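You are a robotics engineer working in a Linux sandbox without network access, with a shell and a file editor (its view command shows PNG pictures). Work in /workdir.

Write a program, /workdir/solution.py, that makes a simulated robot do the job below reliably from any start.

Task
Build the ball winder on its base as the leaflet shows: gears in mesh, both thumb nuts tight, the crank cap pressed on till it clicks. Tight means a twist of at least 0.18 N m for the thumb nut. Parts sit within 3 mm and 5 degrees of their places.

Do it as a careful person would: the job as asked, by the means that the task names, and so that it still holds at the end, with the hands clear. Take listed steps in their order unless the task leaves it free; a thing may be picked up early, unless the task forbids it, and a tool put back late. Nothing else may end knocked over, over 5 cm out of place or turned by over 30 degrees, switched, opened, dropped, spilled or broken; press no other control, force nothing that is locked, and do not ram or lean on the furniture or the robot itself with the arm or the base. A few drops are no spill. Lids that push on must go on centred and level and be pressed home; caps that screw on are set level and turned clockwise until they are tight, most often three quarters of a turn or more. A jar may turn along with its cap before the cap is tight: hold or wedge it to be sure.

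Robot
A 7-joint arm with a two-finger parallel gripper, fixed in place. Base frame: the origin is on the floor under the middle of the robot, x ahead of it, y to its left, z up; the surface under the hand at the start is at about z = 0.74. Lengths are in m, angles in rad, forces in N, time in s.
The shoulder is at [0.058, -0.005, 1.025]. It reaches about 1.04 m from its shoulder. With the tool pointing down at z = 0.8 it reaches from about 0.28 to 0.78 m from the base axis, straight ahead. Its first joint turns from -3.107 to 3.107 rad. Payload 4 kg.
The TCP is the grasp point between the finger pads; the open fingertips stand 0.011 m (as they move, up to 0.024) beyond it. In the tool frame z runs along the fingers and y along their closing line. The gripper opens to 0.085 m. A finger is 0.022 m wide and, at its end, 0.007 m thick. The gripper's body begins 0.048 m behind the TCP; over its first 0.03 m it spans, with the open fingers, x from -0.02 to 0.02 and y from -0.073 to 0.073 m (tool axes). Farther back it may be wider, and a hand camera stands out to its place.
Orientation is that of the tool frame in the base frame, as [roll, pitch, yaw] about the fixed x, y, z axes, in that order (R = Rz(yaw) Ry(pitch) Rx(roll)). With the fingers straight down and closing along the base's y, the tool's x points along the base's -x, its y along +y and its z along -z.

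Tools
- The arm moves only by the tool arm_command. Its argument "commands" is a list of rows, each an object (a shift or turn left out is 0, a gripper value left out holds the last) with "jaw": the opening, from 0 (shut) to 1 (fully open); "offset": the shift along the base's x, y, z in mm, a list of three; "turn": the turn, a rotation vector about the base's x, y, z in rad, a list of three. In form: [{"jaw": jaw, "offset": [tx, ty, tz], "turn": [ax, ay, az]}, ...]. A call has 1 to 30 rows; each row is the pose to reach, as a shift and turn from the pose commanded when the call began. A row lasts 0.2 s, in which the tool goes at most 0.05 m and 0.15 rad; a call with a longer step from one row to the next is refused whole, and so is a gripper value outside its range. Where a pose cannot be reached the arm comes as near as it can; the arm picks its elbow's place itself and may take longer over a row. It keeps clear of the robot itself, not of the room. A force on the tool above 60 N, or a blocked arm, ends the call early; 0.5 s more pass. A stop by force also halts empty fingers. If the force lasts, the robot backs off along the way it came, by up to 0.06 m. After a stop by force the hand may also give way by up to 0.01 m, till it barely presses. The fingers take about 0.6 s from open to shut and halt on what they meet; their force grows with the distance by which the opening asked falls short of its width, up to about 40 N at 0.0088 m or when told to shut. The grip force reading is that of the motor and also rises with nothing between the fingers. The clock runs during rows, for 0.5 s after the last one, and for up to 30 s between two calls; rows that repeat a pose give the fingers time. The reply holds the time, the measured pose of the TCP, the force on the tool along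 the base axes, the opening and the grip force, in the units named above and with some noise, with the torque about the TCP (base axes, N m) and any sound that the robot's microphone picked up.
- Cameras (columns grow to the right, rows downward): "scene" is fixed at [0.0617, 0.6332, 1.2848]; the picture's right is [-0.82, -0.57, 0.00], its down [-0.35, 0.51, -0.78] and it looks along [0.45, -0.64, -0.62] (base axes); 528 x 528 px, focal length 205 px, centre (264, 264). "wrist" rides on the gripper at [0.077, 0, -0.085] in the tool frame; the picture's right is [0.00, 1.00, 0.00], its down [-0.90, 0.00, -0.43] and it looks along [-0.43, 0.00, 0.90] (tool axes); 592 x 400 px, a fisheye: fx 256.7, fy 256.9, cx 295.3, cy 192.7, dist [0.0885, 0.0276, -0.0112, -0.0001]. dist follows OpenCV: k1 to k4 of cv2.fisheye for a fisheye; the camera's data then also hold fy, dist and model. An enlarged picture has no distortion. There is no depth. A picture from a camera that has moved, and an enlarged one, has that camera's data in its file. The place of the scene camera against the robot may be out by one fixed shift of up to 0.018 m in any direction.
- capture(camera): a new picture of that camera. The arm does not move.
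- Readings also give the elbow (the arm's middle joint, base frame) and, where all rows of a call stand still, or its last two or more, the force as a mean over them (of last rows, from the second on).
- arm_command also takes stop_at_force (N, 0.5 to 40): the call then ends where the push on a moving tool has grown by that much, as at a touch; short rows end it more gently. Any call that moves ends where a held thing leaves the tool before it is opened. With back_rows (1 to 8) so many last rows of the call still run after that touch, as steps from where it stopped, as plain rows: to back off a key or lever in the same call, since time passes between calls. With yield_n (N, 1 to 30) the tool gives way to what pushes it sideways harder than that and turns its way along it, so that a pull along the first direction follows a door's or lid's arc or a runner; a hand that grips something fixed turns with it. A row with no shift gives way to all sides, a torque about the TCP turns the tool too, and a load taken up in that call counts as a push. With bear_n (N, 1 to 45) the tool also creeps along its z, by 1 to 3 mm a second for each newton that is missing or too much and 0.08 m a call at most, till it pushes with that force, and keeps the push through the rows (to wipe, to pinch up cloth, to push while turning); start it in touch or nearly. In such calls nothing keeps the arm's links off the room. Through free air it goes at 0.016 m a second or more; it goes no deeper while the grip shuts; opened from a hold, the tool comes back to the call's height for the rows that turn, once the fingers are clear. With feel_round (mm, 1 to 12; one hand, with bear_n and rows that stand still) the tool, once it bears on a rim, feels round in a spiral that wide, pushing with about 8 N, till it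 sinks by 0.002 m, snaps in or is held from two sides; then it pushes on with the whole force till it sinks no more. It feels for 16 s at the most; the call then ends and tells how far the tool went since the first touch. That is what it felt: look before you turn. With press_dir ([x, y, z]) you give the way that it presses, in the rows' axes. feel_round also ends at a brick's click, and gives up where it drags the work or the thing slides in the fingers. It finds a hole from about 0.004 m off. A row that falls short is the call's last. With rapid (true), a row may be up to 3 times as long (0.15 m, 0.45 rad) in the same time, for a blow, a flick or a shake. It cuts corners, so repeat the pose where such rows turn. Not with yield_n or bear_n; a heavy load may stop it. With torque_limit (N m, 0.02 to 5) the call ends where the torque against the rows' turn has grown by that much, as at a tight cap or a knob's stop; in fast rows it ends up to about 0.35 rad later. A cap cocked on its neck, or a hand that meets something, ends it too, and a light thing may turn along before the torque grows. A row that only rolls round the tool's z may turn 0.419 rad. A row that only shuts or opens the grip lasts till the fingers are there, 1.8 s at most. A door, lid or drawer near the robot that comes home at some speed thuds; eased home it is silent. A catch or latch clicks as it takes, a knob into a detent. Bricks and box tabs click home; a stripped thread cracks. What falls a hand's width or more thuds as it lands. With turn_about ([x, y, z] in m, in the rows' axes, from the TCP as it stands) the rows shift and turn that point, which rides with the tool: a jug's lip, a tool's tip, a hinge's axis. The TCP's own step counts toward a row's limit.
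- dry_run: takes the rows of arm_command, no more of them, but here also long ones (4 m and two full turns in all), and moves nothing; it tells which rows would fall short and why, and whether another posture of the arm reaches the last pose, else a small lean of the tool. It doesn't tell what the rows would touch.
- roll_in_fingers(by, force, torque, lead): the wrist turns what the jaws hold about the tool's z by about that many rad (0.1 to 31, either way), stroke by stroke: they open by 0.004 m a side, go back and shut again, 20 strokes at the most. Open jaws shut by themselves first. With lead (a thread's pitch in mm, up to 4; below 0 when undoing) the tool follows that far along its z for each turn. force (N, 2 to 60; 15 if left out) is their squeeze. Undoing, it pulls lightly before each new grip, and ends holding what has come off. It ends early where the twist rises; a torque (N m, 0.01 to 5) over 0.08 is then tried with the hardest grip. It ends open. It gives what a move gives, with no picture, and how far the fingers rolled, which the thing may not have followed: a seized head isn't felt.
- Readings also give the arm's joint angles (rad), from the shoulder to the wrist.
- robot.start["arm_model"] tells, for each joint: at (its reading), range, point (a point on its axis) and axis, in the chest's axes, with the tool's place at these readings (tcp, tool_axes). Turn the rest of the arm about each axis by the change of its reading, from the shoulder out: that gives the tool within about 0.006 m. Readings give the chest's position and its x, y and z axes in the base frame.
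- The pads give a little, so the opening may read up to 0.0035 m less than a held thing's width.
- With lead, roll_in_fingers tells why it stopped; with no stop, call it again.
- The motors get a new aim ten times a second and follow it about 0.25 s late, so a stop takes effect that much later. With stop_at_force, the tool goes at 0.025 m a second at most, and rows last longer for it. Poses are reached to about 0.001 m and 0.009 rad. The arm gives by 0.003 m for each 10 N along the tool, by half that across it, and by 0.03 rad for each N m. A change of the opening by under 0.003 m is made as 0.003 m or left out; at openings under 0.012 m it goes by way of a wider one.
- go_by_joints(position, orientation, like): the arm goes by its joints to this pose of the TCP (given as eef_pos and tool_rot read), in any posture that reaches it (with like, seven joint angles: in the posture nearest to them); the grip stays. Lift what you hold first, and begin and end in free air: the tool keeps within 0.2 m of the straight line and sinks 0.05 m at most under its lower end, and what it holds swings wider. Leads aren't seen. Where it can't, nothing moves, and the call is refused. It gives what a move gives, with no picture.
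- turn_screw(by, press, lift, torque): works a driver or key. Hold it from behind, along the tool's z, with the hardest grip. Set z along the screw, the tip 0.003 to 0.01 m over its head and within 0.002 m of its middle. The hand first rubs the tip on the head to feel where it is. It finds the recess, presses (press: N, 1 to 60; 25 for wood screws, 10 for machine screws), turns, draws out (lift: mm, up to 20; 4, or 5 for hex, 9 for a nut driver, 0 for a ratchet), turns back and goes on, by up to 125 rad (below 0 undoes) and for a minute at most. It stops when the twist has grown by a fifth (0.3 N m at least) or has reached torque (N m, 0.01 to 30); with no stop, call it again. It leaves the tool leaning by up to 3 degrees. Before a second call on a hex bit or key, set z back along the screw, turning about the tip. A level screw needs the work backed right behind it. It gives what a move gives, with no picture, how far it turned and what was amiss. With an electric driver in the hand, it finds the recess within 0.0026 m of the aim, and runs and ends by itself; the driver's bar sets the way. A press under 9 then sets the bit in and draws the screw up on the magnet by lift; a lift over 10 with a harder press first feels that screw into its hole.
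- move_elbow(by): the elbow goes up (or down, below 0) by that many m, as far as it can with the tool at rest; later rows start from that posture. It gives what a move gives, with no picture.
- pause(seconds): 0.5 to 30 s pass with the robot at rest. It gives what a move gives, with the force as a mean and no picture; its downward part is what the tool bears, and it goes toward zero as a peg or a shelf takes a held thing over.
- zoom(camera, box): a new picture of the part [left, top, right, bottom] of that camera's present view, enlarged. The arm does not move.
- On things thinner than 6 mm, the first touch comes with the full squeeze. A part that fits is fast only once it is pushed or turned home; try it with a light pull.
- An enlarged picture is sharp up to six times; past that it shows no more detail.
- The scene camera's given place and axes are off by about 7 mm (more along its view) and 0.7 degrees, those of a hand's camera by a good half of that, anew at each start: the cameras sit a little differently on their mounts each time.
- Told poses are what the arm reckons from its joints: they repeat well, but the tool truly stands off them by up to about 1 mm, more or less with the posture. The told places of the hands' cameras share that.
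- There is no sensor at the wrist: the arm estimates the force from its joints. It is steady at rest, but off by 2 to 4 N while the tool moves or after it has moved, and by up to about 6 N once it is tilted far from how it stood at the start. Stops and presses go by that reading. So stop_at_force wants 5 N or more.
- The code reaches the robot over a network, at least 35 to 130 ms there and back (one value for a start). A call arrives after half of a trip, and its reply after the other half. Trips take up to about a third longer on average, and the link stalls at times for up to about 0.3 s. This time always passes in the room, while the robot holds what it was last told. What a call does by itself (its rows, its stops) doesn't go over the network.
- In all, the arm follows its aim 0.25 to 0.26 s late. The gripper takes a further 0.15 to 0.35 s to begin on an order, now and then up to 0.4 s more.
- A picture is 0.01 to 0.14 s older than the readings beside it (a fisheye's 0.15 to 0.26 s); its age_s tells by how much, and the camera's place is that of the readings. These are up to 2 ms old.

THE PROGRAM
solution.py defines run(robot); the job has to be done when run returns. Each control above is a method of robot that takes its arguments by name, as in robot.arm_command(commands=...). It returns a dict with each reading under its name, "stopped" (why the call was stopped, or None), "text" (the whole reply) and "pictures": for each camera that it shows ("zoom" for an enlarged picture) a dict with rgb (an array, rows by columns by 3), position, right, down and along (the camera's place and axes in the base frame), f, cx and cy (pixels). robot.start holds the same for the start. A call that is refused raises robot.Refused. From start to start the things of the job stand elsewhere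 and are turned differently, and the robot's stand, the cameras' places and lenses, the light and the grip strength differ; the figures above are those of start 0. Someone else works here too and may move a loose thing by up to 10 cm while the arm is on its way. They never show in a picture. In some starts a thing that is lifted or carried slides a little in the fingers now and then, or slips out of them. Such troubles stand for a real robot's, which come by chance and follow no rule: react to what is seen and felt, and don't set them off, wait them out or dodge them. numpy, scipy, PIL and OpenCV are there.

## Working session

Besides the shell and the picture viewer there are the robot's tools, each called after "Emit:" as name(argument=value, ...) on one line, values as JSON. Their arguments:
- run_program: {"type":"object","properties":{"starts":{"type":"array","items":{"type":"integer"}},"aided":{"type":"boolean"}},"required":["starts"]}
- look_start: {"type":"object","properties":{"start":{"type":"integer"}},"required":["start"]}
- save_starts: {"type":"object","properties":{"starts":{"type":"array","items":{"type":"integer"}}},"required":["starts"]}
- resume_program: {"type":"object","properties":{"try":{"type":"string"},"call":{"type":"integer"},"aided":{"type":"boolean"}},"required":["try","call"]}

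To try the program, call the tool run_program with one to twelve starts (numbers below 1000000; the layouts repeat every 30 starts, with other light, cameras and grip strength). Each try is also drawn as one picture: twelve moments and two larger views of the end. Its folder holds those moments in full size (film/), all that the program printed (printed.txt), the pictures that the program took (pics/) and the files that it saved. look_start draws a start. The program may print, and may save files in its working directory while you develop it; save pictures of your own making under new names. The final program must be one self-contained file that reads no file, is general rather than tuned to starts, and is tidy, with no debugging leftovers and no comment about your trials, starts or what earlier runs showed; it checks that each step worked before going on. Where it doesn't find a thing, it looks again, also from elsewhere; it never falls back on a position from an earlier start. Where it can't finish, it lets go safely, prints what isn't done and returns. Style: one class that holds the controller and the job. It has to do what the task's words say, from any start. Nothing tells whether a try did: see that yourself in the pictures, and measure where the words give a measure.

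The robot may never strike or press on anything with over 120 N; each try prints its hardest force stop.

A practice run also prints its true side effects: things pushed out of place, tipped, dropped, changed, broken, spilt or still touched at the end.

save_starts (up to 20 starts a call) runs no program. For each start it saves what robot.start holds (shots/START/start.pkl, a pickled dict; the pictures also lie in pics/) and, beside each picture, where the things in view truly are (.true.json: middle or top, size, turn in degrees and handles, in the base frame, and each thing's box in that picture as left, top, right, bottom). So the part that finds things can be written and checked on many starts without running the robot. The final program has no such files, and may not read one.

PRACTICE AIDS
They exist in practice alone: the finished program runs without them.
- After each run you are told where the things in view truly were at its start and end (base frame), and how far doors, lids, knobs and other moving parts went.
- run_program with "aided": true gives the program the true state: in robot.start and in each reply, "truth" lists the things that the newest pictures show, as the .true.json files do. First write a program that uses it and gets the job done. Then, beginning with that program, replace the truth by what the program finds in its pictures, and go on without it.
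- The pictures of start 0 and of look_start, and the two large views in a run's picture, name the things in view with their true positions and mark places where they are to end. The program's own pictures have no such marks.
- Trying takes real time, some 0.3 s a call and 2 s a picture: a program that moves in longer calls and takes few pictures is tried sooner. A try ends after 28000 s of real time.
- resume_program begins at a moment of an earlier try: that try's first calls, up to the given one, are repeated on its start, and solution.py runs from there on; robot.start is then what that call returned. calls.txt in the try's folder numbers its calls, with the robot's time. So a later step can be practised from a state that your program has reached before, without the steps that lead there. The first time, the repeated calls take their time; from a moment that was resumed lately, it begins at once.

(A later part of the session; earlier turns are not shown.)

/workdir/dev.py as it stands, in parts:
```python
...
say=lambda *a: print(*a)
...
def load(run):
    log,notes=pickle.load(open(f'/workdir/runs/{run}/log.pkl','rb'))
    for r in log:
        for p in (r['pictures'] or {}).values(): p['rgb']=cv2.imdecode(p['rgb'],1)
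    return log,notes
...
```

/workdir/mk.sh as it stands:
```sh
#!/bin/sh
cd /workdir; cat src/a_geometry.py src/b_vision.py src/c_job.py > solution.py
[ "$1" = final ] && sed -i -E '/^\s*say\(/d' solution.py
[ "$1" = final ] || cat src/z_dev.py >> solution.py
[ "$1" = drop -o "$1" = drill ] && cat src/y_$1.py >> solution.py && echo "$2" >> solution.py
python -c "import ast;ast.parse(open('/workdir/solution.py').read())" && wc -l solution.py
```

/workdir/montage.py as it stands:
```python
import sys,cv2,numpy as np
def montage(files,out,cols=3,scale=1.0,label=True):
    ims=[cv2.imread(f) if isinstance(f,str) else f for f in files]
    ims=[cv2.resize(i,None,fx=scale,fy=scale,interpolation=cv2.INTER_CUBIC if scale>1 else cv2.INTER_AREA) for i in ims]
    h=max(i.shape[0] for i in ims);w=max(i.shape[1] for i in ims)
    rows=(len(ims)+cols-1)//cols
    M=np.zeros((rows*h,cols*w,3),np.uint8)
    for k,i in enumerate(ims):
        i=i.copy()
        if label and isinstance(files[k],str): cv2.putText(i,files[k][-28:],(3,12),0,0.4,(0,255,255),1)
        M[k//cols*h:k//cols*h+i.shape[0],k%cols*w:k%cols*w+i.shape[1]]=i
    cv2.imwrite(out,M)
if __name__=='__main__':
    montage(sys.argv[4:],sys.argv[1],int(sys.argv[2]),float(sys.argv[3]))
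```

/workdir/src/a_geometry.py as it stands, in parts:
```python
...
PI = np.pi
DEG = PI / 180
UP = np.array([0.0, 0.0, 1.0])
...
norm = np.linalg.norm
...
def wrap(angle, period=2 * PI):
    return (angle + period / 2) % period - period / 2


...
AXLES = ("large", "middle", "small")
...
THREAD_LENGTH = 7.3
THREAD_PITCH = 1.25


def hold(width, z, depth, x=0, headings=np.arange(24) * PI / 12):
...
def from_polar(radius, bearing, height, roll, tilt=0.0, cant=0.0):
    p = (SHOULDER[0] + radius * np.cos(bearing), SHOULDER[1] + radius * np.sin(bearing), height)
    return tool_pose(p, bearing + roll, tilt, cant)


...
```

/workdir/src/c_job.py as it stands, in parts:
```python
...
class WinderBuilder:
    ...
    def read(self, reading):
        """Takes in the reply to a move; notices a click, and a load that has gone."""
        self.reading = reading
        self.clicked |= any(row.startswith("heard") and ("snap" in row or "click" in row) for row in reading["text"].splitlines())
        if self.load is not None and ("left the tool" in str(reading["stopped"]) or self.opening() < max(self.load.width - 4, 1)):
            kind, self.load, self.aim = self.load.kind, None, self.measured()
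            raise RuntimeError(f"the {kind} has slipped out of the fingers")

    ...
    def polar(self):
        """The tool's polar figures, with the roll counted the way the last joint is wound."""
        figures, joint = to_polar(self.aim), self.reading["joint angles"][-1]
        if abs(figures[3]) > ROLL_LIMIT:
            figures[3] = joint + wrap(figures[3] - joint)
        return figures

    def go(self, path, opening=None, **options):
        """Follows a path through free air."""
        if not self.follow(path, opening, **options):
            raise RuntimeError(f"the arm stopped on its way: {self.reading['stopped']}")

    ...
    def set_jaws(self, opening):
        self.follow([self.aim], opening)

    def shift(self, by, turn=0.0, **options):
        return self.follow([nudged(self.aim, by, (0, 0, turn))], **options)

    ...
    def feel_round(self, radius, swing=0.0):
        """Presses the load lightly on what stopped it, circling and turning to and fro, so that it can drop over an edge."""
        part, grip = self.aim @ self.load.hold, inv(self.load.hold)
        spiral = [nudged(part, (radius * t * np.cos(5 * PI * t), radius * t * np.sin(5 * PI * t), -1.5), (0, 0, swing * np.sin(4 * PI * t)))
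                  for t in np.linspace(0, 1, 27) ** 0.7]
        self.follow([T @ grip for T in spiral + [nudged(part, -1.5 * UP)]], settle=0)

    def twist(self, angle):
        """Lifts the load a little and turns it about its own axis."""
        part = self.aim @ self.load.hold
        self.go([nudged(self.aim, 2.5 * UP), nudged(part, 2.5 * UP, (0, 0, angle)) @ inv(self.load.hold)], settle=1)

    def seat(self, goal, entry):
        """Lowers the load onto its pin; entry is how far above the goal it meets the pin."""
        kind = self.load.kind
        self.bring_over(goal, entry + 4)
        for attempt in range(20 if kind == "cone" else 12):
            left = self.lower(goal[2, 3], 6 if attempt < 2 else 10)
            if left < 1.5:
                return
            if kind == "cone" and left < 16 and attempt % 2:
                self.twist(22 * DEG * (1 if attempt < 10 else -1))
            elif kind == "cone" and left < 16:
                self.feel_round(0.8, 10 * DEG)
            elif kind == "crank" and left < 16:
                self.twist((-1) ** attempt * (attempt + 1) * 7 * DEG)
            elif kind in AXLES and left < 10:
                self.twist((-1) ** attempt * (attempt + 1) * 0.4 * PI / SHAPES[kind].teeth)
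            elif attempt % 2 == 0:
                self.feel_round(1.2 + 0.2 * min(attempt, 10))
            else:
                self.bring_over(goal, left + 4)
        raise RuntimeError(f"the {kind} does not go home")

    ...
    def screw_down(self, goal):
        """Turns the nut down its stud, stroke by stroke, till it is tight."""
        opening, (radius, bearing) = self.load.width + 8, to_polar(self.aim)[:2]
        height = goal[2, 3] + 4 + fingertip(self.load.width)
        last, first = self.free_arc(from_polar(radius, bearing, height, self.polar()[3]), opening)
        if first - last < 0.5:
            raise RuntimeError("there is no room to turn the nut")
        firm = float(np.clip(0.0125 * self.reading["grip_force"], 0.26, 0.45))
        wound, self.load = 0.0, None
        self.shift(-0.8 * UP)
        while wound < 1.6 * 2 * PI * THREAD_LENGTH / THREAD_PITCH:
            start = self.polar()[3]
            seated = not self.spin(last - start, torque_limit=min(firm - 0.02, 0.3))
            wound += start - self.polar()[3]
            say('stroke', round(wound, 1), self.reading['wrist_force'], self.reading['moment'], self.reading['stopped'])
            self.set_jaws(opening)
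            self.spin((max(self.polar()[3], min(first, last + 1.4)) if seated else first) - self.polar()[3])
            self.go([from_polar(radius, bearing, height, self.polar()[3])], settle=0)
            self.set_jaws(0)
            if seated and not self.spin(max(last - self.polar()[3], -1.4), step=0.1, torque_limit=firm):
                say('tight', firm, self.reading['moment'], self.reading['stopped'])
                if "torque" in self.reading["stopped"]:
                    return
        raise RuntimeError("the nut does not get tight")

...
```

```bash
cd /workdir && cat > /tmp/n1.py <<'E'
from dev import *
import re,sys
for d in sorted(sum([glob.glob(f'/workdir/runs/{a}*') for a in sys.argv[1:]],[])):
    run=d.split('/')[-1]; log,n=load(run); txt=open(d+'/say.txt').read()
    for m in re.finditer(r'\[(\d+)\] stroke (\S+) .*stopped in row.*\n(?:\[(\d+)\] tight (\S+))?',txt):
        c=int(m.group(1)); r=log[c-1]
        o=f"{run[-7:]} wound {m.group(2)} Mz {log[c-2]['moment'][2]:.2f}->{r['moment'][2]:.2f} lim {r['kw']['torque_limit']:.2f}"
        t=log[c+4]; y=lambda r:r['tool_rot'][2]
        o+=f" | 2nd: lim {t['kw'].get('torque_limit',0):.2f} Mz {log[c+3]['moment'][2]:.2f}->{t['moment'][2]:.2f} turned {wrap(y(log[c+3])-y(t)):.2f} {(t['stopped'] or 'none')[:18]}"
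        cf=re.search(r'confirm nut \S+ \[(.*?)\]',txt[m.end():]); print(o,'dz',cf and cf.group(1).split()[2])
E
python /tmp/n1.py 029 030
```

```text
start21 wound 30.1 Mz 0.02->0.21 lim 0.30 | 2nd: lim 0.45 Mz 0.12->0.14 turned 1.39 none dz -0.19
start21 wound 36.9 Mz 0.20->-0.02 lim 0.30 | 2nd: lim 0.45 Mz 0.01->0.09 turned 0.94 stopped in row 11: dz -0.19
start21 wound 4.1 Mz 0.04->0.22 lim 0.30 | 2nd: lim 0.45 Mz 0.23->0.14 turned 1.40 none dz 0.29
start21 wound 36.7 Mz 0.04->0.03 lim 0.30 | 2nd: lim 0.45 Mz 0.10->0.22 turned 0.90 stopped in row 11: dz 0.29
start22 wound 38.6 Mz -0.02->0.07 lim 0.24 | 2nd: lim 0.26 Mz -0.01->0.09 turned 1.40 none dz -0.25
start22 wound 43.1 Mz 0.04->-0.13 lim 0.24 | 2nd: lim 0.26 Mz -0.03->-0.07 turned 0.21 stopped in row 3:  dz -0.25
start22 wound 38.2 Mz 0.02->-0.02 lim 0.24 | 2nd: lim 0.26 Mz 0.09->0.09 turned 0.03 stopped in row 2:  dz 0.64
start23 wound 38.6 Mz -0.03->-0.03 lim 0.30 | 2nd: lim 0.39 Mz -0.14->-0.14 turned 1.39 none dz 0.62
start23 wound 38.8 Mz -0.14->-0.13 lim 0.30 | 2nd: lim 0.39 Mz -0.03->0.02 turned 1.39 none dz 0.62
start23 wound 39.6 Mz -0.15->-0.04 lim 0.30 | 2nd: lim 0.39 Mz -0.10->-0.12 turned 1.40 none dz 0.62
start23 wound 39.8 Mz -0.12->-0.04 lim 0.30 | 2nd: lim 0.39 Mz -0.19->-0.03 turned 0.20 stopped in row 4:  dz 0.62
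start23 wound 38.4 Mz -0.01->-0.16 lim 0.30 | 2nd: lim 0.39 Mz -0.22->-0.22 turned 1.40 none dz 0.43
start23 wound 38.6 Mz -0.22->-0.10 lim 0.30 | 2nd: lim 0.39 Mz -0.08->-0.06 turned 1.40 none dz 0.43
start23 wound 38.7 Mz -0.17->-0.04 lim 0.30 | 2nd: lim 0.39 Mz 0.18->-0.06 turned 1.39 none dz 0.43
start23 wound 40.9 Mz 0.00->0.03 lim 0.30 | 2nd: lim 0.39 Mz 0.11->0.03 turned 1.40 none dz 0.43
start23 wound 41.1 Mz 0.03->0.05 lim 0.30 | 2nd: lim 0.39 Mz 0.03->-0.14 turned 1.40 none dz 0.43
start23 wound 41.3 Mz -0.14->-0.15 lim 0.30 | 2nd: lim 0.39 Mz -0.14->-0.11 turned 0.09 stopped in row 3:  dz 0.43
start24 wound 1.9 Mz 0.03->0.34 lim 0.30 | 2nd: lim 0.40 Mz 0.09->0.21 turned 1.40 none dz -0.59
start24 wound 37.9 Mz 0.11->-0.01 lim 0.30 | 2nd: lim 0.40 Mz 0.20->0.05 turned 1.00 stopped in row 12: dz -0.59
start24 wound 39.1 Mz 0.20->0.09 lim 0.30 | 2nd: lim 0.40 Mz 0.25->-0.17 turned 0.04 stopped in row 2:  dz 0.33
start25 wound 41.4 Mz -0.01->-0.32 lim 0.30 | 2nd: lim 0.44 Mz -0.04->-0.19 turned 0.30 stopped in row 4:  dz -0.59
start25 wound 38.2 Mz -0.09->-0.10 lim 0.30 | 2nd: lim 0.44 Mz -0.02->0.16 turned 1.39 none dz -0.35
start25 wound 38.6 Mz 0.16->0.00 lim 0.30 | 2nd: lim 0.44 Mz 0.22->0.12 turned 1.40 none dz -0.35
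start25 wound 38.7 Mz 0.20->-0.08 lim 0.30 | 2nd: lim 0.44 Mz 0.13->0.05 turned 1.40 none dz -0.35
start25 wound 38.9 Mz 0.05->0.02 lim 0.30 | 2nd: lim 0.44 Mz -0.01->0.10 turned 1.40 none dz -0.35
start25 wound 39.1 Mz 0.10->-0.06 lim 0.30 | 2nd: lim 0.44 Mz -0.03->0.16 turned 1.40 none dz -0.35
start25 wound 40.7 Mz 0.22->-0.02 lim 0.30 | 2nd: lim 0.44 Mz -0.06->0.01 turned 1.40 none dz -0.35
start25 wound 41.8 Mz 0.01->0.06 lim 0.30 | 2nd: lim 0.44 Mz -0.01->0.05 turned 1.41 none dz -0.35
start25 wound 42.0 Mz 0.05->-0.04 lim 0.30 | 2nd: lim 0.44 Mz 0.10->0.13 turned 1.40 none dz -0.35
start25 wound 42.1 Mz 0.03->-0.03 lim 0.30 | 2nd: lim 0.44 Mz 0.10->-0.01 turned 0.05 stopped in row 2:  dz -0.35
start27 wound 38.5 Mz 0.07->0.03 lim 0.28 | 2nd: lim 0.30 Mz 0.08->0.02 turned 1.39 none dz 0.31
start27 wound 38.9 Mz 0.02->-0.14 lim 0.28 | 2nd: lim 0.30 Mz 0.05->0.13 turned 1.40 none dz 0.31
start27 wound 39.0 Mz -0.05->0.02 lim 0.28 | 2nd: lim 0.30 Mz 0.09->-0.03 turned 1.40 none dz 0.31
start27 wound 40.3 Mz -0.03->-0.19 lim 0.28 | 2nd: lim 0.30 Mz 0.07->0.09 turned 1.40 none dz 0.31
start27 wound 40.5 Mz 0.01->0.07 lim 0.28 | 2nd: lim 0.30 Mz -0.03->-0.06 turned 1.02 stopped in row 12: dz 0.31
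start27 wound 38.2 Mz -0.01->-0.18 lim 0.28 | 2nd: lim 0.30 Mz 0.05->0.08 turned 0.07 stopped in row 3:  dz 0.09
start28 wound 0.4 Mz -0.06->0.25 lim 0.30 | 2nd: lim 0.45 Mz 0.18->0.18 turned 1.41 none dz 0.23
start28 wound 25.6 Mz 0.00->0.30 lim 0.30 | 2nd: lim 0.45 Mz -0.03->-0.10 turned 1.40 none dz 0.23
start28 wound 30.1 Mz -0.07->0.11 lim 0.30 | 2nd: lim 0.45 Mz 0.10->0.26 turned 1.40 none dz 0.23
start28 wound 34.1 Mz 0.15->-0.28 lim 0.30 | 2nd: lim 0.45 Mz 0.04->0.07 turned 0.14 stopped in row 3:  dz 0.23
start28 wound 38.2 Mz 0.18->-0.14 lim 0.30 | 2nd: lim 0.45 Mz 0.02->0.27 turned 1.40 none dz -0.16
start28 wound 38.4 Mz 0.27->0.09 lim 0.30 | 2nd: lim 0.45 Mz 0.17->0.38 turned 0.05 stopped in row 2:  dz -0.16
start29 wound 40.2 Mz 0.23->0.10 lim 0.30 | 2nd: lim 0.35 Mz 0.05->0.34 turned 1.39 none dz 0.64
start29 wound 40.5 Mz 0.14->0.08 lim 0.30 | 2nd: lim 0.35 Mz -0.01->0.08 turned 0.04 stopped in row 2:  dz 0.64
start29 wound 38.3 Mz 0.15->0.07 lim 0.30 | 2nd: lim 0.35 Mz 0.11->0.12 turned 0.09 stopped in row 3:  dz -0.08
start31 wound 20.6 Mz 0.02->0.23 lim 0.24 | 2nd: lim 0.26 Mz 0.18->0.13 turned 1.40 none dz -0.18
start31 wound 37.1 Mz 0.12->0.17 lim 0.24 | 2nd: lim 0.26 Mz 0.29->0.16 turned 0.04 stopped in row 2:  dz -0.18
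start31 wound 10.2 Mz -0.03->-0.06 lim 0.24 | 2nd: lim 0.26 Mz -0.06->0.15 turned 0.19 stopped in row 3:  dz 6.13
start31 wound 15.6 Mz 0.02->0.13 lim 0.24 | 2nd: lim 0.26 Mz 0.04->0.07 turned 1.40 none dz 0.59
start31 wound 24.5 Mz -0.03->0.07 lim 0.24 | 2nd: lim 0.26 Mz 0.01->0.19 turned 1.40 none dz 0.59
start31 wound 26.1 Mz 0.16->-0.07 lim 0.24 | 2nd: lim 0.26 Mz 0.04->0.09 turned 0.30 stopped in row 5:  dz 0.59
start32 wound 38.2 Mz -0.07->-0.27 lim 0.30 | 2nd: lim 0.36 Mz 0.05->-0.13 turned 0.11 stopped in row 3:  dz -0.34
start33 wound 38.1 Mz 0.13->-0.32 lim 0.30 | 2nd: lim 0.45 Mz 0.01->0.15 turned 0.08 stopped in row 3:  dz 0.33
start33 wound 38.0 Mz 0.02->-0.23 lim 0.30 | 2nd: lim 0.45 Mz -0.29->-0.15 turned 0.09 stopped in row 3:  dz -0.5
start34 wound 22.7 Mz -0.12->0.17 lim 0.30 | 2nd: lim 0.45 Mz -0.02->-0.02 turned 1.40 none dz -0.71
start34 wound 36.7 Mz -0.07->-0.04 lim 0.30 | 2nd: lim 0.45 Mz -0.11->-0.07 turned 0.85 stopped in row 10: dz -0.71
start34 wound 35.8 Mz -0.20->-0.01 lim 0.30 | 2nd: lim 0.45 Mz 0.02->-0.01 turned 1.40 none dz -0.06
start34 wound 36.9 Mz 0.04->-0.21 lim 0.30 | 2nd: lim 0.45 Mz -0.09->0.08 turned 1.40 none dz -0.06
start34 wound 37.0 Mz 0.08->-0.02 lim 0.30 | 2nd: lim 0.45 Mz 0.03->0.17 turned 1.40 none dz -0.06
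start34 wound 37.0 Mz -0.04->-0.06 lim 0.30 | 2nd: lim 0.45 Mz -0.07->-0.09 turned 1.40 none dz -0.06
start34 wound 37.2 Mz -0.09->0.10 lim 0.30 | 2nd: lim 0.45 Mz 0.22->-0.11 turned 0.63 stopped in row 7:  dz -0.06
start36 wound 0.5 Mz -0.06->-0.06 lim 0.30 | 2nd: lim 0.39 Mz -0.01->0.01 turned 1.40 none dz -0.1
start36 wound 9.9 Mz -0.08->0.02 lim 0.30 | 2nd: lim 0.39 Mz 0.11->-0.06 turned 1.39 none dz -0.1
start36 wound 13.0 Mz -0.07->-0.02 lim 0.30 | 2nd: lim 0.39 Mz 0.03->0.08 turned 1.40 none dz -0.1
start36 wound 28.4 Mz -0.15->-0.10 lim 0.30 | 2nd: lim 0.39 Mz 0.11->-0.07 turned 1.40 none dz -0.1
start36 wound 32.5 Mz 0.00->-0.08 lim 0.30 | 2nd: lim 0.39 Mz -0.01->0.16 turned 0.12 stopped in row 3:  dz -0.1
start36 wound 6.3 Mz -0.14->0.27 lim 0.30 | 2nd: lim 0.39 Mz 0.20->-0.16 turned 1.39 none dz -0.49
start36 wound 21.3 Mz -0.14->0.10 lim 0.30 | 2nd: lim 0.39 Mz -0.04->0.17 turned 1.40 none dz -0.49
start36 wound 35.6 Mz 0.09->-0.09 lim 0.30 | 2nd: lim 0.39 Mz 0.21->0.10 turned 1.40 none dz -0.49
start36 wound 36.0 Mz 0.04->-0.05 lim 0.30 | 2nd: lim 0.39 Mz 0.07->0.02 turned 0.03 stopped in row 2:  dz -0.49
start38 wound 15.5 Mz 0.01->0.14 lim 0.30 | 2nd: lim 0.45 Mz 0.03->0.10 turned 1.40 none dz -0.48
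start38 wound 36.6 Mz 0.07->-0.09 lim 0.30 | 2nd: lim 0.45 Mz -0.09->-0.05 turned 0.42 stopped in row 5:  dz -0.48
start38 wound 5.7 Mz -0.09->0.14 lim 0.30 | 2nd: lim 0.45 Mz 0.14->0.11 turned 1.40 none dz 0.41
start38 wound 31.1 Mz 0.01->0.10 lim 0.30 | 2nd: lim 0.45 Mz 0.18->0.28 turned 1.40 none dz 0.41
start38 wound 35.0 Mz 0.19->0.33 lim 0.30 | 2nd: lim 0.45 Mz 0.11->0.04 turned 0.52 stopped in row 6:  dz 0.41
```

```bash
cd /workdir && ls runs/030_start36 runs/030_start36/* | head -40; cat runs/030_start36/printed.txt | cut -c1-300; ls *.md *.txt 2>/dev/null; python - <<'E'
from dev import *
log,n=load('030_start36')
print([t for t in log[-3]['truth'] if 'nut' in t['name']])
import re
txt=open('runs/030_start36/say.txt').read()
c=int(re.search(r'\[(\d+)\] tight',txt).group(1))
for r in log[c-8:c+2]:
    print(r['n'],r['name'],{k:v for k,v in r['kw'].items() if k!='commands'},len(r['kw'].get('commands',[])),r.get('tool_rot'),r.get('moment'),r.get('wrist_force'),r.get('gripper_width'))
print(log[c-1]['text'][:1500])
E
```

```text
runs/030_start36/calls.txt
runs/030_start36/film.png
runs/030_start36/log.pkl
runs/030_start36/printed.txt
runs/030_start36/say.txt
runs/030_start36/solution.py

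runs/030_start36:
calls.txt
film
film.png
log.pkl
pics
printed.txt
say.txt
solution.py

runs/030_start36/film:
00_0s.png
01_53s.png
02_85s.png
03_136s.png
04_197s.png
05_258s.png
06_366s.png
07_458s.png
08_632s.png
09_870s.png
10_967s.png
11_1094s.png

runs/030_start36/pics:
000_scene.json
000_scene.png
000_wrist.json
000_wrist.png
005_wrist.json
005_wrist.png
007_zoom.json
007_zoom.png
Mishap: the crank does not go home
The ball winder is built.
cpu 166 calls 500 time 1093.6
[{'name': 'thumb nut', 'centre': [0.635, -0.065, 0.792], 'size': [0.026, 0.026, 0.015], 'yaw': -71.0, 'tilt': 0, 'foot_top_z': [0.785, 0.8]}, {'name': 'thumb nut', 'centre': [0.635, 0.165, 0.792], 'size': [0.026, 0.026, 0.015], 'yaw': 89.0, 'tilt': 0, 'foot_top_z': [0.785, 0.8]}]
251 arm_command {} 1 [-3.14, 0.0, 1.644] [0.15, -0.17, -0.02] [0.1, 0.8, -0.3] 0.0333
252 arm_command {} 3 [-3.138, 0.0, 1.644] [0.15, -0.11, 0.0] [-0.3, 0.6, 0.1] 0.0258
253 arm_command {'torque_limit': 0.3} 11 [-3.138, 0.0, -1.772] [0.06, -0.11, -0.08] [2.5, 1.3, 0.6] 0.0255
254 arm_command {} 3 [-3.138, 0.002, -1.77] [-0.09, -0.05, -0.02] [0.4, 1.4, 1.0] 0.0337
255 arm_command {} 6 [-3.134, 0.002, -0.452] [0.18, 0.15, 0.0] [-0.1, 1.1, -0.2] 0.0337
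256 arm_command {} 1 [-3.134, 0.004, -0.452] [0.04, 0.1, 0.0] [0.1, 2.4, 0.1] 0.0337
257 arm_command {} 3 [3.141, 0.002, -0.452] [0.14, 0.09, -0.01] [1.2, 4.3, 0.6] 0.0255
258 arm_command {'torque_limit': 0.38625} 16 [-3.14, 0.002, -0.575] [0.35, -0.16, 0.16] [-0.3, 0.3, 0.0] 0.0255
259 arm_command {} 3 [-3.141, 0.002, -0.575] [0.32, -0.25, 0.11] [-0.9, -0.1, 0.2] 0.0367
260 arm_command {} 4 [-3.141, 0.002, -0.575] [0.05, -0.37, 0.03] [-1.2, 0.8, 0.5] 0.0367
time: 568.6
eef_pos: [0.6344, -0.0646, 0.8132]
tool_rot: [-3.14, 0.002, -0.575]
wrist_force: [-0.3, 0.3, 0.0]
moment: [0.35, -0.16, 0.16]
gripper_width: 0.0255
grip_force: 31.0
joint angles: [-0.086, 0.859, 0.058, 1.311, -0.054, 0.976, -0.422]
elbow: [0.3771, -0.032, 1.2999]
joints allow a turn about the tool's z of: [3.142, -4.189]
chest position: [0.0001, 0.0002, 1.0249]
chest axes: [[1.0, 0.0, 0.0], [0.0, 1.0, 0.0], [0.0, 0.0, 1.0]]
stopped in row 3: the torque grew by the amount asked; the commanded pose is now the measured one
```

```bash
cd /workdir && cat > /tmp/n2.py <<'E'
from dev import *
import re,sys
for run in sys.argv[1:]:
    log,n=load(run); txt=open(f'runs/{run}/say.txt').read()
    for m in re.finditer(r'\[(\d+)\] tight',txt):
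        c=int(m.group(1)); out=[]
        c0=int(re.findall(r'\[(\d+)\] lower',txt[:m.start()])[-1])
        def nut(r):
            t=[t for t in r.get('truth') or [] if 'nut' in t['name'] and norm(np.array(t['centre'][:2])-log[c-1]['eef_pos'][:2])<0.01]
            return t[0]['yaw'] if t else np.nan
        for k in range(c0,c):
            r,p=log[k],log[k-1]
            if 'torque_limit' in r['kw']:
                out.append(f"{'F' if len(r['kw']['commands'])<14 and abs(r['kw']['commands'][0]['turn'][2])>0.11 else 's'}{(p['tool_rot'][2]-r['tool_rot'][2])/DEG%360:.0f}/{(nut(p)-nut(r))%360:.0f}{'!' if r['stopped'] else ''}")
        print(run[-7:],' '.join(out[-9:]),'| end',nut(log[c-1]),nut(log[c+2]))
E
python /tmp/n2.py 029_start21 029_start22 029_start23 029_start25 029_start27 030_start28 030_start29 030_start31 030_start33 030_start34 030_start36 030_start38
```

```text
start21 F206/204 F206/207 F206/207 F174/174! s80/80 s0/0 F206/206 F180/172! s54/1! | end 131.0 131.0
start21 F206/206 F206/205 F206/204 F206/207 F207/208 F206/207 F206/206 F14/359! s52/16! | end -33.0 -33.0
start22 F200/199 F200/199 F201/202 F107/84! s80/1 F13/0 F201/1 F48/0! s12/0! | end 154.0 154.0
start22 F200/200 F201/197 F200/202 F201/199 F201/199 F201/202 F200/199 F81/77! s2/0! | end 18.0 18.0
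start23 F45/17! s80/1 F12/0! s80/0 s0/0 F47/1! s80/0 F11/0! s12/0! | end -31.0 -31.0
start23 F10/0! s80/0 F117/1 F11/0! s80/1 F11/0! s81/0 F7/0! s5/1! | end -4.0 -4.0
start25 F206/207 F206/207 F206/206 F206/205 F206/202 F206/206 F206/25 F3/348! s17/10! | end 16.0 16.0
start25 s80/1 F34/0 F32/0! s81/1 F11/0! s80/0 s4/0 F3/0! s3/0! | end 84.0 84.0
start27 s80/1 s0/0 F9/0! s80/1 F75/0! s80/1 s0/0 F11/0! s59/0! | end -60.0 -60.0
start27 F207/206 F206/205 F207/204 F207/207 F206/207 F207/208 F207/208 F25/4! s4/1! | end -87.0 -87.0
start28 F206/207! s80/80 s360/0 F206/206 F54/53! s80/81 F73/72 F154/147! s8/5! | end -6.0 -6.0
start28 F207/207 F206/206 F207/206 F207/205 F206/207 F21/22! s80/1 F12/0! s3/0! | end 158.0 158.0
start29 F206/206 F206/205 F206/204 F206/206 F137/17! s80/1 s0/0 F20/0! s2/0! | end -91.0 -91.0
start29 F206/205 F206/205 F206/206 F206/207 F206/207 F206/207 F206/202 F15/7! s5/0! | end -103.0 -103.0
start31 F51/51! s80/80 F75/75 F206/206 F207/202 F206/206 F206/207 F45/19! s2/1! | end 80.0 80.0
start31 F109/109 F206/207 F206/207 F60/60! s11/11! | end -62.0 -62.0
start31 s80/81 s360/0 F206/204 F206/202 F100/99! s80/81 F26/22 F64/1! s17/0! | end 153.0 153.0
start33 F207/207 F206/208 F207/207 F207/207 F206/206 F206/205 F206/205 F15/19! s5/1! | end 161.0 161.0
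start33 F206/207 F206/207 F206/206 F206/207 F206/205 F207/205 F206/206 F19/23! s5/2! | end -64.0 -64.0
start34 F200/200 F201/198! s80/80 s0/0 F201/201 F201/198 F200/202 F199/199! s49/6! | end 179.0 179.0
start34 F64/60! s80/2 F5/1! s80/0 s0/0 F1/0! s80/1 F10/0! s36/0! | end 40.0 40.0
start36 F201/198 F201/203 F201/200 F201/200 F82/82! s80/80 F39/40 F196/185! s7/6! | end -71.0 -71.0
start36 s0/0 F206/207 F206/206 F206/206 F206/182! s80/1 s0/0 F18/0! s2/0! | end 89.0 89.0
start38 s80/80 s0/0 F206/206 F206/204 F206/206 F206/207 F206/209 F178/179! s24/3! | end 102.0 102.0
start38 F207/205 F207/206 F206/207 F207/208 F108/109! s80/81 F19/19 F206/207! s30/11! | end 117.0 117.0
```

```bash
cd /workdir && grep -h -E 'tight|width 25' runs/029_start22/say.txt runs/030_start33/say.txt | cut -c1-80; grep -h -E 'width 2[45]' runs/0{27,28,29,30}*/say.txt | awk '{print $4}' | sort -n | uniq | tr '\n' ' '; python - <<'E'
from dev import *
import re
for run in ('029_start22','030_start33'):
    log,n=load(run); txt=open(f'runs/{run}/say.txt').read()
    for m in re.finditer(r'\[(\d+)\] tight',txt):
        c=int(m.group(1)); print(run,c,[round(r['joint angles'][-1],2) for r in log[c-16:c]])
E
head -3 runs/029_start22/calls.txt | cut -c1-200
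cat > solution.py <<'E'
import numpy as np
def run(robot):
    out=open('say.txt','w')
    def P(*a): print(*a,file=out,flush=True)
    st={'r':robot.start}
    def nut():
        r=st['r']; t=[t for t in r.get('truth') or [] if 'nut' in t['name'] and np.linalg.norm(np.array(t['centre'][:2])-r['eef_pos'][:2])<0.01]
        return t[0]['yaw'] if t else None
    def cmd(rows,**k):
        st['r']=robot.arm_command(commands=rows,**k); return st['r']
    def yaw(): return st['r']['tool_rot'][2]
    def spin(a,step,**k):
        n=int(abs(a)/step)+1
        return cmd([{'turn':[0,0,a*min(i/n,1)]} for i in range(1,n+2)],**k)
    wrap=lambda a:(a+np.pi)%(2*np.pi)-np.pi
    y0=yaw()
    def back():
        spin(wrap(y0-yaw()),0.4)
    cmd([{'jaw':34/85}]*2)
    for lim in (0.1,0.15,0.2,0.25,0.3,0.35,0.4,0.5,0.6):
        res={0:[],1:[]}
        for k in range(4):
            for shut in (1,0):
                if shut: cmd([{'jaw':0}]*3)
                n0=nut(); r=spin(-0.55,0.1,torque_limit=lim); res[shut].append((round(wrap(y0-yaw()),2) if r['stopped'] else '-',nut()) if shut else (round(wrap(y0-yaw()),2) if r['stopped'] else '-'))
                if shut: cmd([{'jaw':34/85}]*2)
                back()
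        P(lim,'open',res[0],'shut',res[1], st['r']['text'].count('crack'))
    for by in (-0.3,0.3):
      for tq in (0.2,0.3,0.5):
        y=yaw(); r=st['r']=robot.roll_in_fingers(by=by,torque=tq,force=60)
        P(by,tq,round(wrap(yaw()-y),2),nut(),[l for l in r['text'].split('\n') if not l.startswith(('time','eef','tool_rot','wrist','joint','elbow','chest','truth'))][:6])
        if by>0: break
E
```

```text
[160] width 25.5 21.2
[245] tight 0.26 [0.15, 0.23, -0.07] stopped in row 3: the torque grew by the am
[255] width 25.5 20.6
[324] tight 0.26 [0.29, -0.03, 0.09] stopped in row 2: the torque grew by the am
[162] width 25.5 38.2
[230] tight 0.45 [0.01, -0.43, 0.15] stopped in row 3: the torque grew by the am
[240] width 25.5 38.3
[309] tight 0.45 [-0.09, -0.1, -0.15] stopped in row 3: the torque grew by the a
20.5 20.6 20.8 20.9 21.2 21.3 23.9 24.0 25.6 25.7 26.2 26.3 27.6 27.9 28.3 28.7 28.9 29.1 29.3 29.4 30.4 30.5 30.8 30.9 31.8 32.0 34.3 34.5 35.1 35.3 35.5 35.6 35.7 36.0 36.1 38.1 38.2 38.3 40.7 40.8 41.2 41.3 41.6 41.7 42.0 42.1 42.3 42.4 43.6 029_start22 245 [-1.35, -1.35, 1.11, 1.1, 1.11, -1.1, -1.11, 1.1, 1.1, 1.1, 0.63, 0.63, 0.63, 0.63, 0.63, 0.46]
029_start22 324 [-1.12, -1.12, 1.13, 1.13, 1.13, -1.07, -1.07, 1.13, 1.13, 1.13, 0.36, 0.36, 0.36, 0.37, 0.37, 0.34]
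030_start33 230 [-1.21, -1.21, 1.27, 1.27, 1.27, -1.21, -1.21, 1.28, 1.27, 1.27, 1.11, 1.11, 1.11, 1.11, 1.11, 1.04]
030_start33 309 [-1.33, -1.33, 1.33, 1.33, 1.33, -1.32, -1.33, 1.34, 1.34, 1.34, 1.12, 1.12, 1.12, 1.11, 1.12, 1.03]
1 4.6 s arm_command
2 6.3 s arm_command
3 6.4 s capture
```

Emit:
resume_program(try="029_start22", call=324, aided=true)

```text
start 22: the program ran to its end; ended at 1064 s after 221 calls; force stops 0; side effects: none; picture: runs/031_start22/film.png
truly, at the start (base frame, m): large gear middle [0.481, 0.106, 0.76], turned -80.0 degrees; middle gear middle [0.47, 0.245, 0.75], turned 170.0 degrees; small gear middle [0.575, 0.258, 0.76], turned 57.0 degrees; bridge plate middle [0.732, 0.254, 0.754], turned -87.0 degrees; spacer middle [0.739, -0.422, 0.752], turned 16.0 degrees; crank middle [0.69, -0.311, 0.764], turned -45.0 degrees; winding cone middle [0.463, -0.04, 0.784], turned -45.0 degrees; yarn guide middle [0.569, -0.388, 0.791], turned -93.0 degrees; thumb nut middle [0.494, -0.287, 0.747], turned 148.0 degrees; thumb nut middle [0.744, -0.139, 0.747], turned 71.0 degrees; crank cap middle [0.678, -0.146, 0.748], turned -17.0 degrees; plate rest middle [0.732, 0.254, 0.746], turned -87.0 degrees
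truly, at the end (base frame, m): large gear middle [0.585, -0.045, 0.778], turned -90.0 degrees; small gear middle [0.585, 0.056, 0.778], turned -60.0 degrees; bridge plate middle [0.586, 0.0, 0.782], turned -90.0 degrees; spacer middle [0.585, 0.115, 0.768], turned 69.0 degrees; crank middle [0.69, -0.311, 0.764], turned -45.0 degrees; winding cone middle [0.463, -0.04, 0.784], turned -45.0 degrees; yarn guide middle [0.569, -0.388, 0.791], turned -93.0 degrees; thumb nut middle [0.585, -0.115, 0.792], turned 154.0 degrees; thumb nut middle [0.585, 0.115, 0.792], turned 13.0 degrees; crank cap middle [0.678, -0.146, 0.748], turned -17.0 degrees; plate rest middle [0.732, 0.254, 0.746], turned -87.0 degrees; leaflet middle [0.884, 0.0, 0.873], turned -90.0 degrees
```

```bash
cd /workdir && cat runs/031_start22/say.txt | sed 's/np.float64//g' | cut -c1-520
```

```text
0.1 open ['-', '-', '-', 0.55] shut [(0.01, 18.0), (0.01, 18.0), (0.0, 18.0), (-0.0, 18.0)] 0
0.15 open ['-', 0.29, '-', '-'] shut [(-0.0, 17.0), (0.04, 17.0), (0.01, 17.0), (0.0, 17.0)] 0
0.2 open ['-', '-', '-', '-'] shut [(0.01, 17.0), (0.01, 17.0), (0.03, 17.0), (0.02, 17.0)] 0
0.25 open ['-', '-', '-', '-'] shut [('-', 17.0), ('-', 16.0), (0.02, 16.0), (0.04, 16.0)] 0
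0.3 open ['-', '-', '-', '-'] shut [('-', 16.0), ('-', 15.0), ('-', 15.0), ('-', 15.0)] 0
0.35 open ['-', '-', '-', '-'] shut [('-', 15.0), ('-', 14.0), ('-', 14.0), ('-', 14.0)] 0
0.4 open ['-', '-', '-', '-'] shut [('-', 14.0), ('-', 14.0), ('-', 14.0), ('-', 13.0)] 0
0.5 open ['-', '-', '-', '-'] shut [('-', 13.0), ('-', 13.0), ('-', 13.0), ('-', 13.0)] 0
0.6 open ['-', '-', '-', '-'] shut [('-', 13.0), ('-', 13.0), ('-', 12.0), ('-', 12.0)] 0
-0.3 0.2 0.02 13.0 ['mean force: [0.35, -0.83, 0.72]', 'moment: [0.27, 0.05, 0.03]', 'gripper_width: 0.0387', 'grip_force: 0.0', 'fingers rolled: 0.0', 'strokes: 2']
-0.3 0.3 0.3 13.0 ['mean force: [0.39, 0.08, -0.7]', 'moment: [0.15, -0.01, 0.0]', 'gripper_width: 0.0387', 'grip_force: 0.0', 'fingers rolled: -0.297', 'strokes: 1']
-0.3 0.5 0.3 13.0 ['mean force: [0.48, -1.11, 0.08]', 'moment: [0.33, 0.23, -0.04]', 'gripper_width: 0.0387', 'grip_force: 0.2', 'fingers rolled: -0.297', 'strokes: 1']
0.3 0.2 -0.16 13.0 ['mean force: [1.44, -1.18, 0.47]', 'moment: [0.26, 0.29, 0.0]', 'gripper_width: 0.0395', 'grip_force: 0.0', 'fingers rolled: 0.017', 'strokes: 2']
```

```bash
cd /workdir && python - <<'E'
s=open('src/c_job.py').read()
old=s[s.index('        firm = float(np.clip(0.0125'):s.index('        raise RuntimeError("the nut does not get tight")')]
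new='''
        def resists(angle, torque, step=0.1):
            self.spin(max(last - self.polar()[3], -angle), step, torque_limit=torque)
            say('stroke', angle, torque, round(wound, 1), self.reading['stopped'])
            return "torque" in str(self.reading["stopped"])

        before_slip = float(np.clip(0.0115 * self.reading["grip_force"], 0.22, 0.3))
        wound, self.load = 0.0, None
        self.shift(-0.8 * UP)
        while wound < 1.6 * 2 * PI * THREAD_LENGTH / THREAD_PITCH:
            start = self.polar()[3]
            seated = resists(2 * PI, before_slip, 0.4)
            wound += max(start - self.polar()[3], 0.3)
            self.set_jaws(opening)
            self.spin((max(self.polar()[3], min(first, last + 1.4)) if seated else first) - self.polar()[3])
            self.go([from_polar(radius, bearing, height, self.polar()[3])], settle=0)
            self.set_jaws(0)
            if seated and resists(0.5, TIGHT_TWIST) and resists(0.3, TIGHT_TWIST):
                resists(0.3, LAST_TWIST)
                say('tight')
                return
'''
s=s.replace(old,new)
s=s.replace('''"""Turns the nut down its stud, stroke by stroke, till it is tight."""''','''"""Turns the nut down its stud, stroke by stroke, till it is tight. The torque is noisy, so it has to resist three times running."""''')
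old=s[s.index('            if kind == "cone" and left < 16 and attempt % 2:'):s.index('            elif kind in AXLES and left < 10:')]
new='''            if kind in ("cone", "crank") and left < 16 and attempt % 2 == 0:
                self.feel_round(0.8 if kind == "cone" else 1.2, 10 * DEG)
            elif kind == "cone" and left < 16:
                self.twist(22 * DEG * (1 if attempt < 10 else -1))
            elif kind == "crank" and left < 16:
                self.twist((-1) ** (attempt // 2) * (attempt + 1) * 7 * DEG)
'''
s=s.replace(old,new)
open('src/c_job.py','w').write(s)
s=open('src/a_geometry.py').read()
s=s.replace('THREAD_PITCH = 1.25\n','THREAD_PITCH = 1.25\nTIGHT_TWIST, LAST_TWIST = 0.2, 0.45  # N m\n')
open('src/a_geometry.py','w').write(s)
E
./mk.sh
```

```text
1795 solution.py
```

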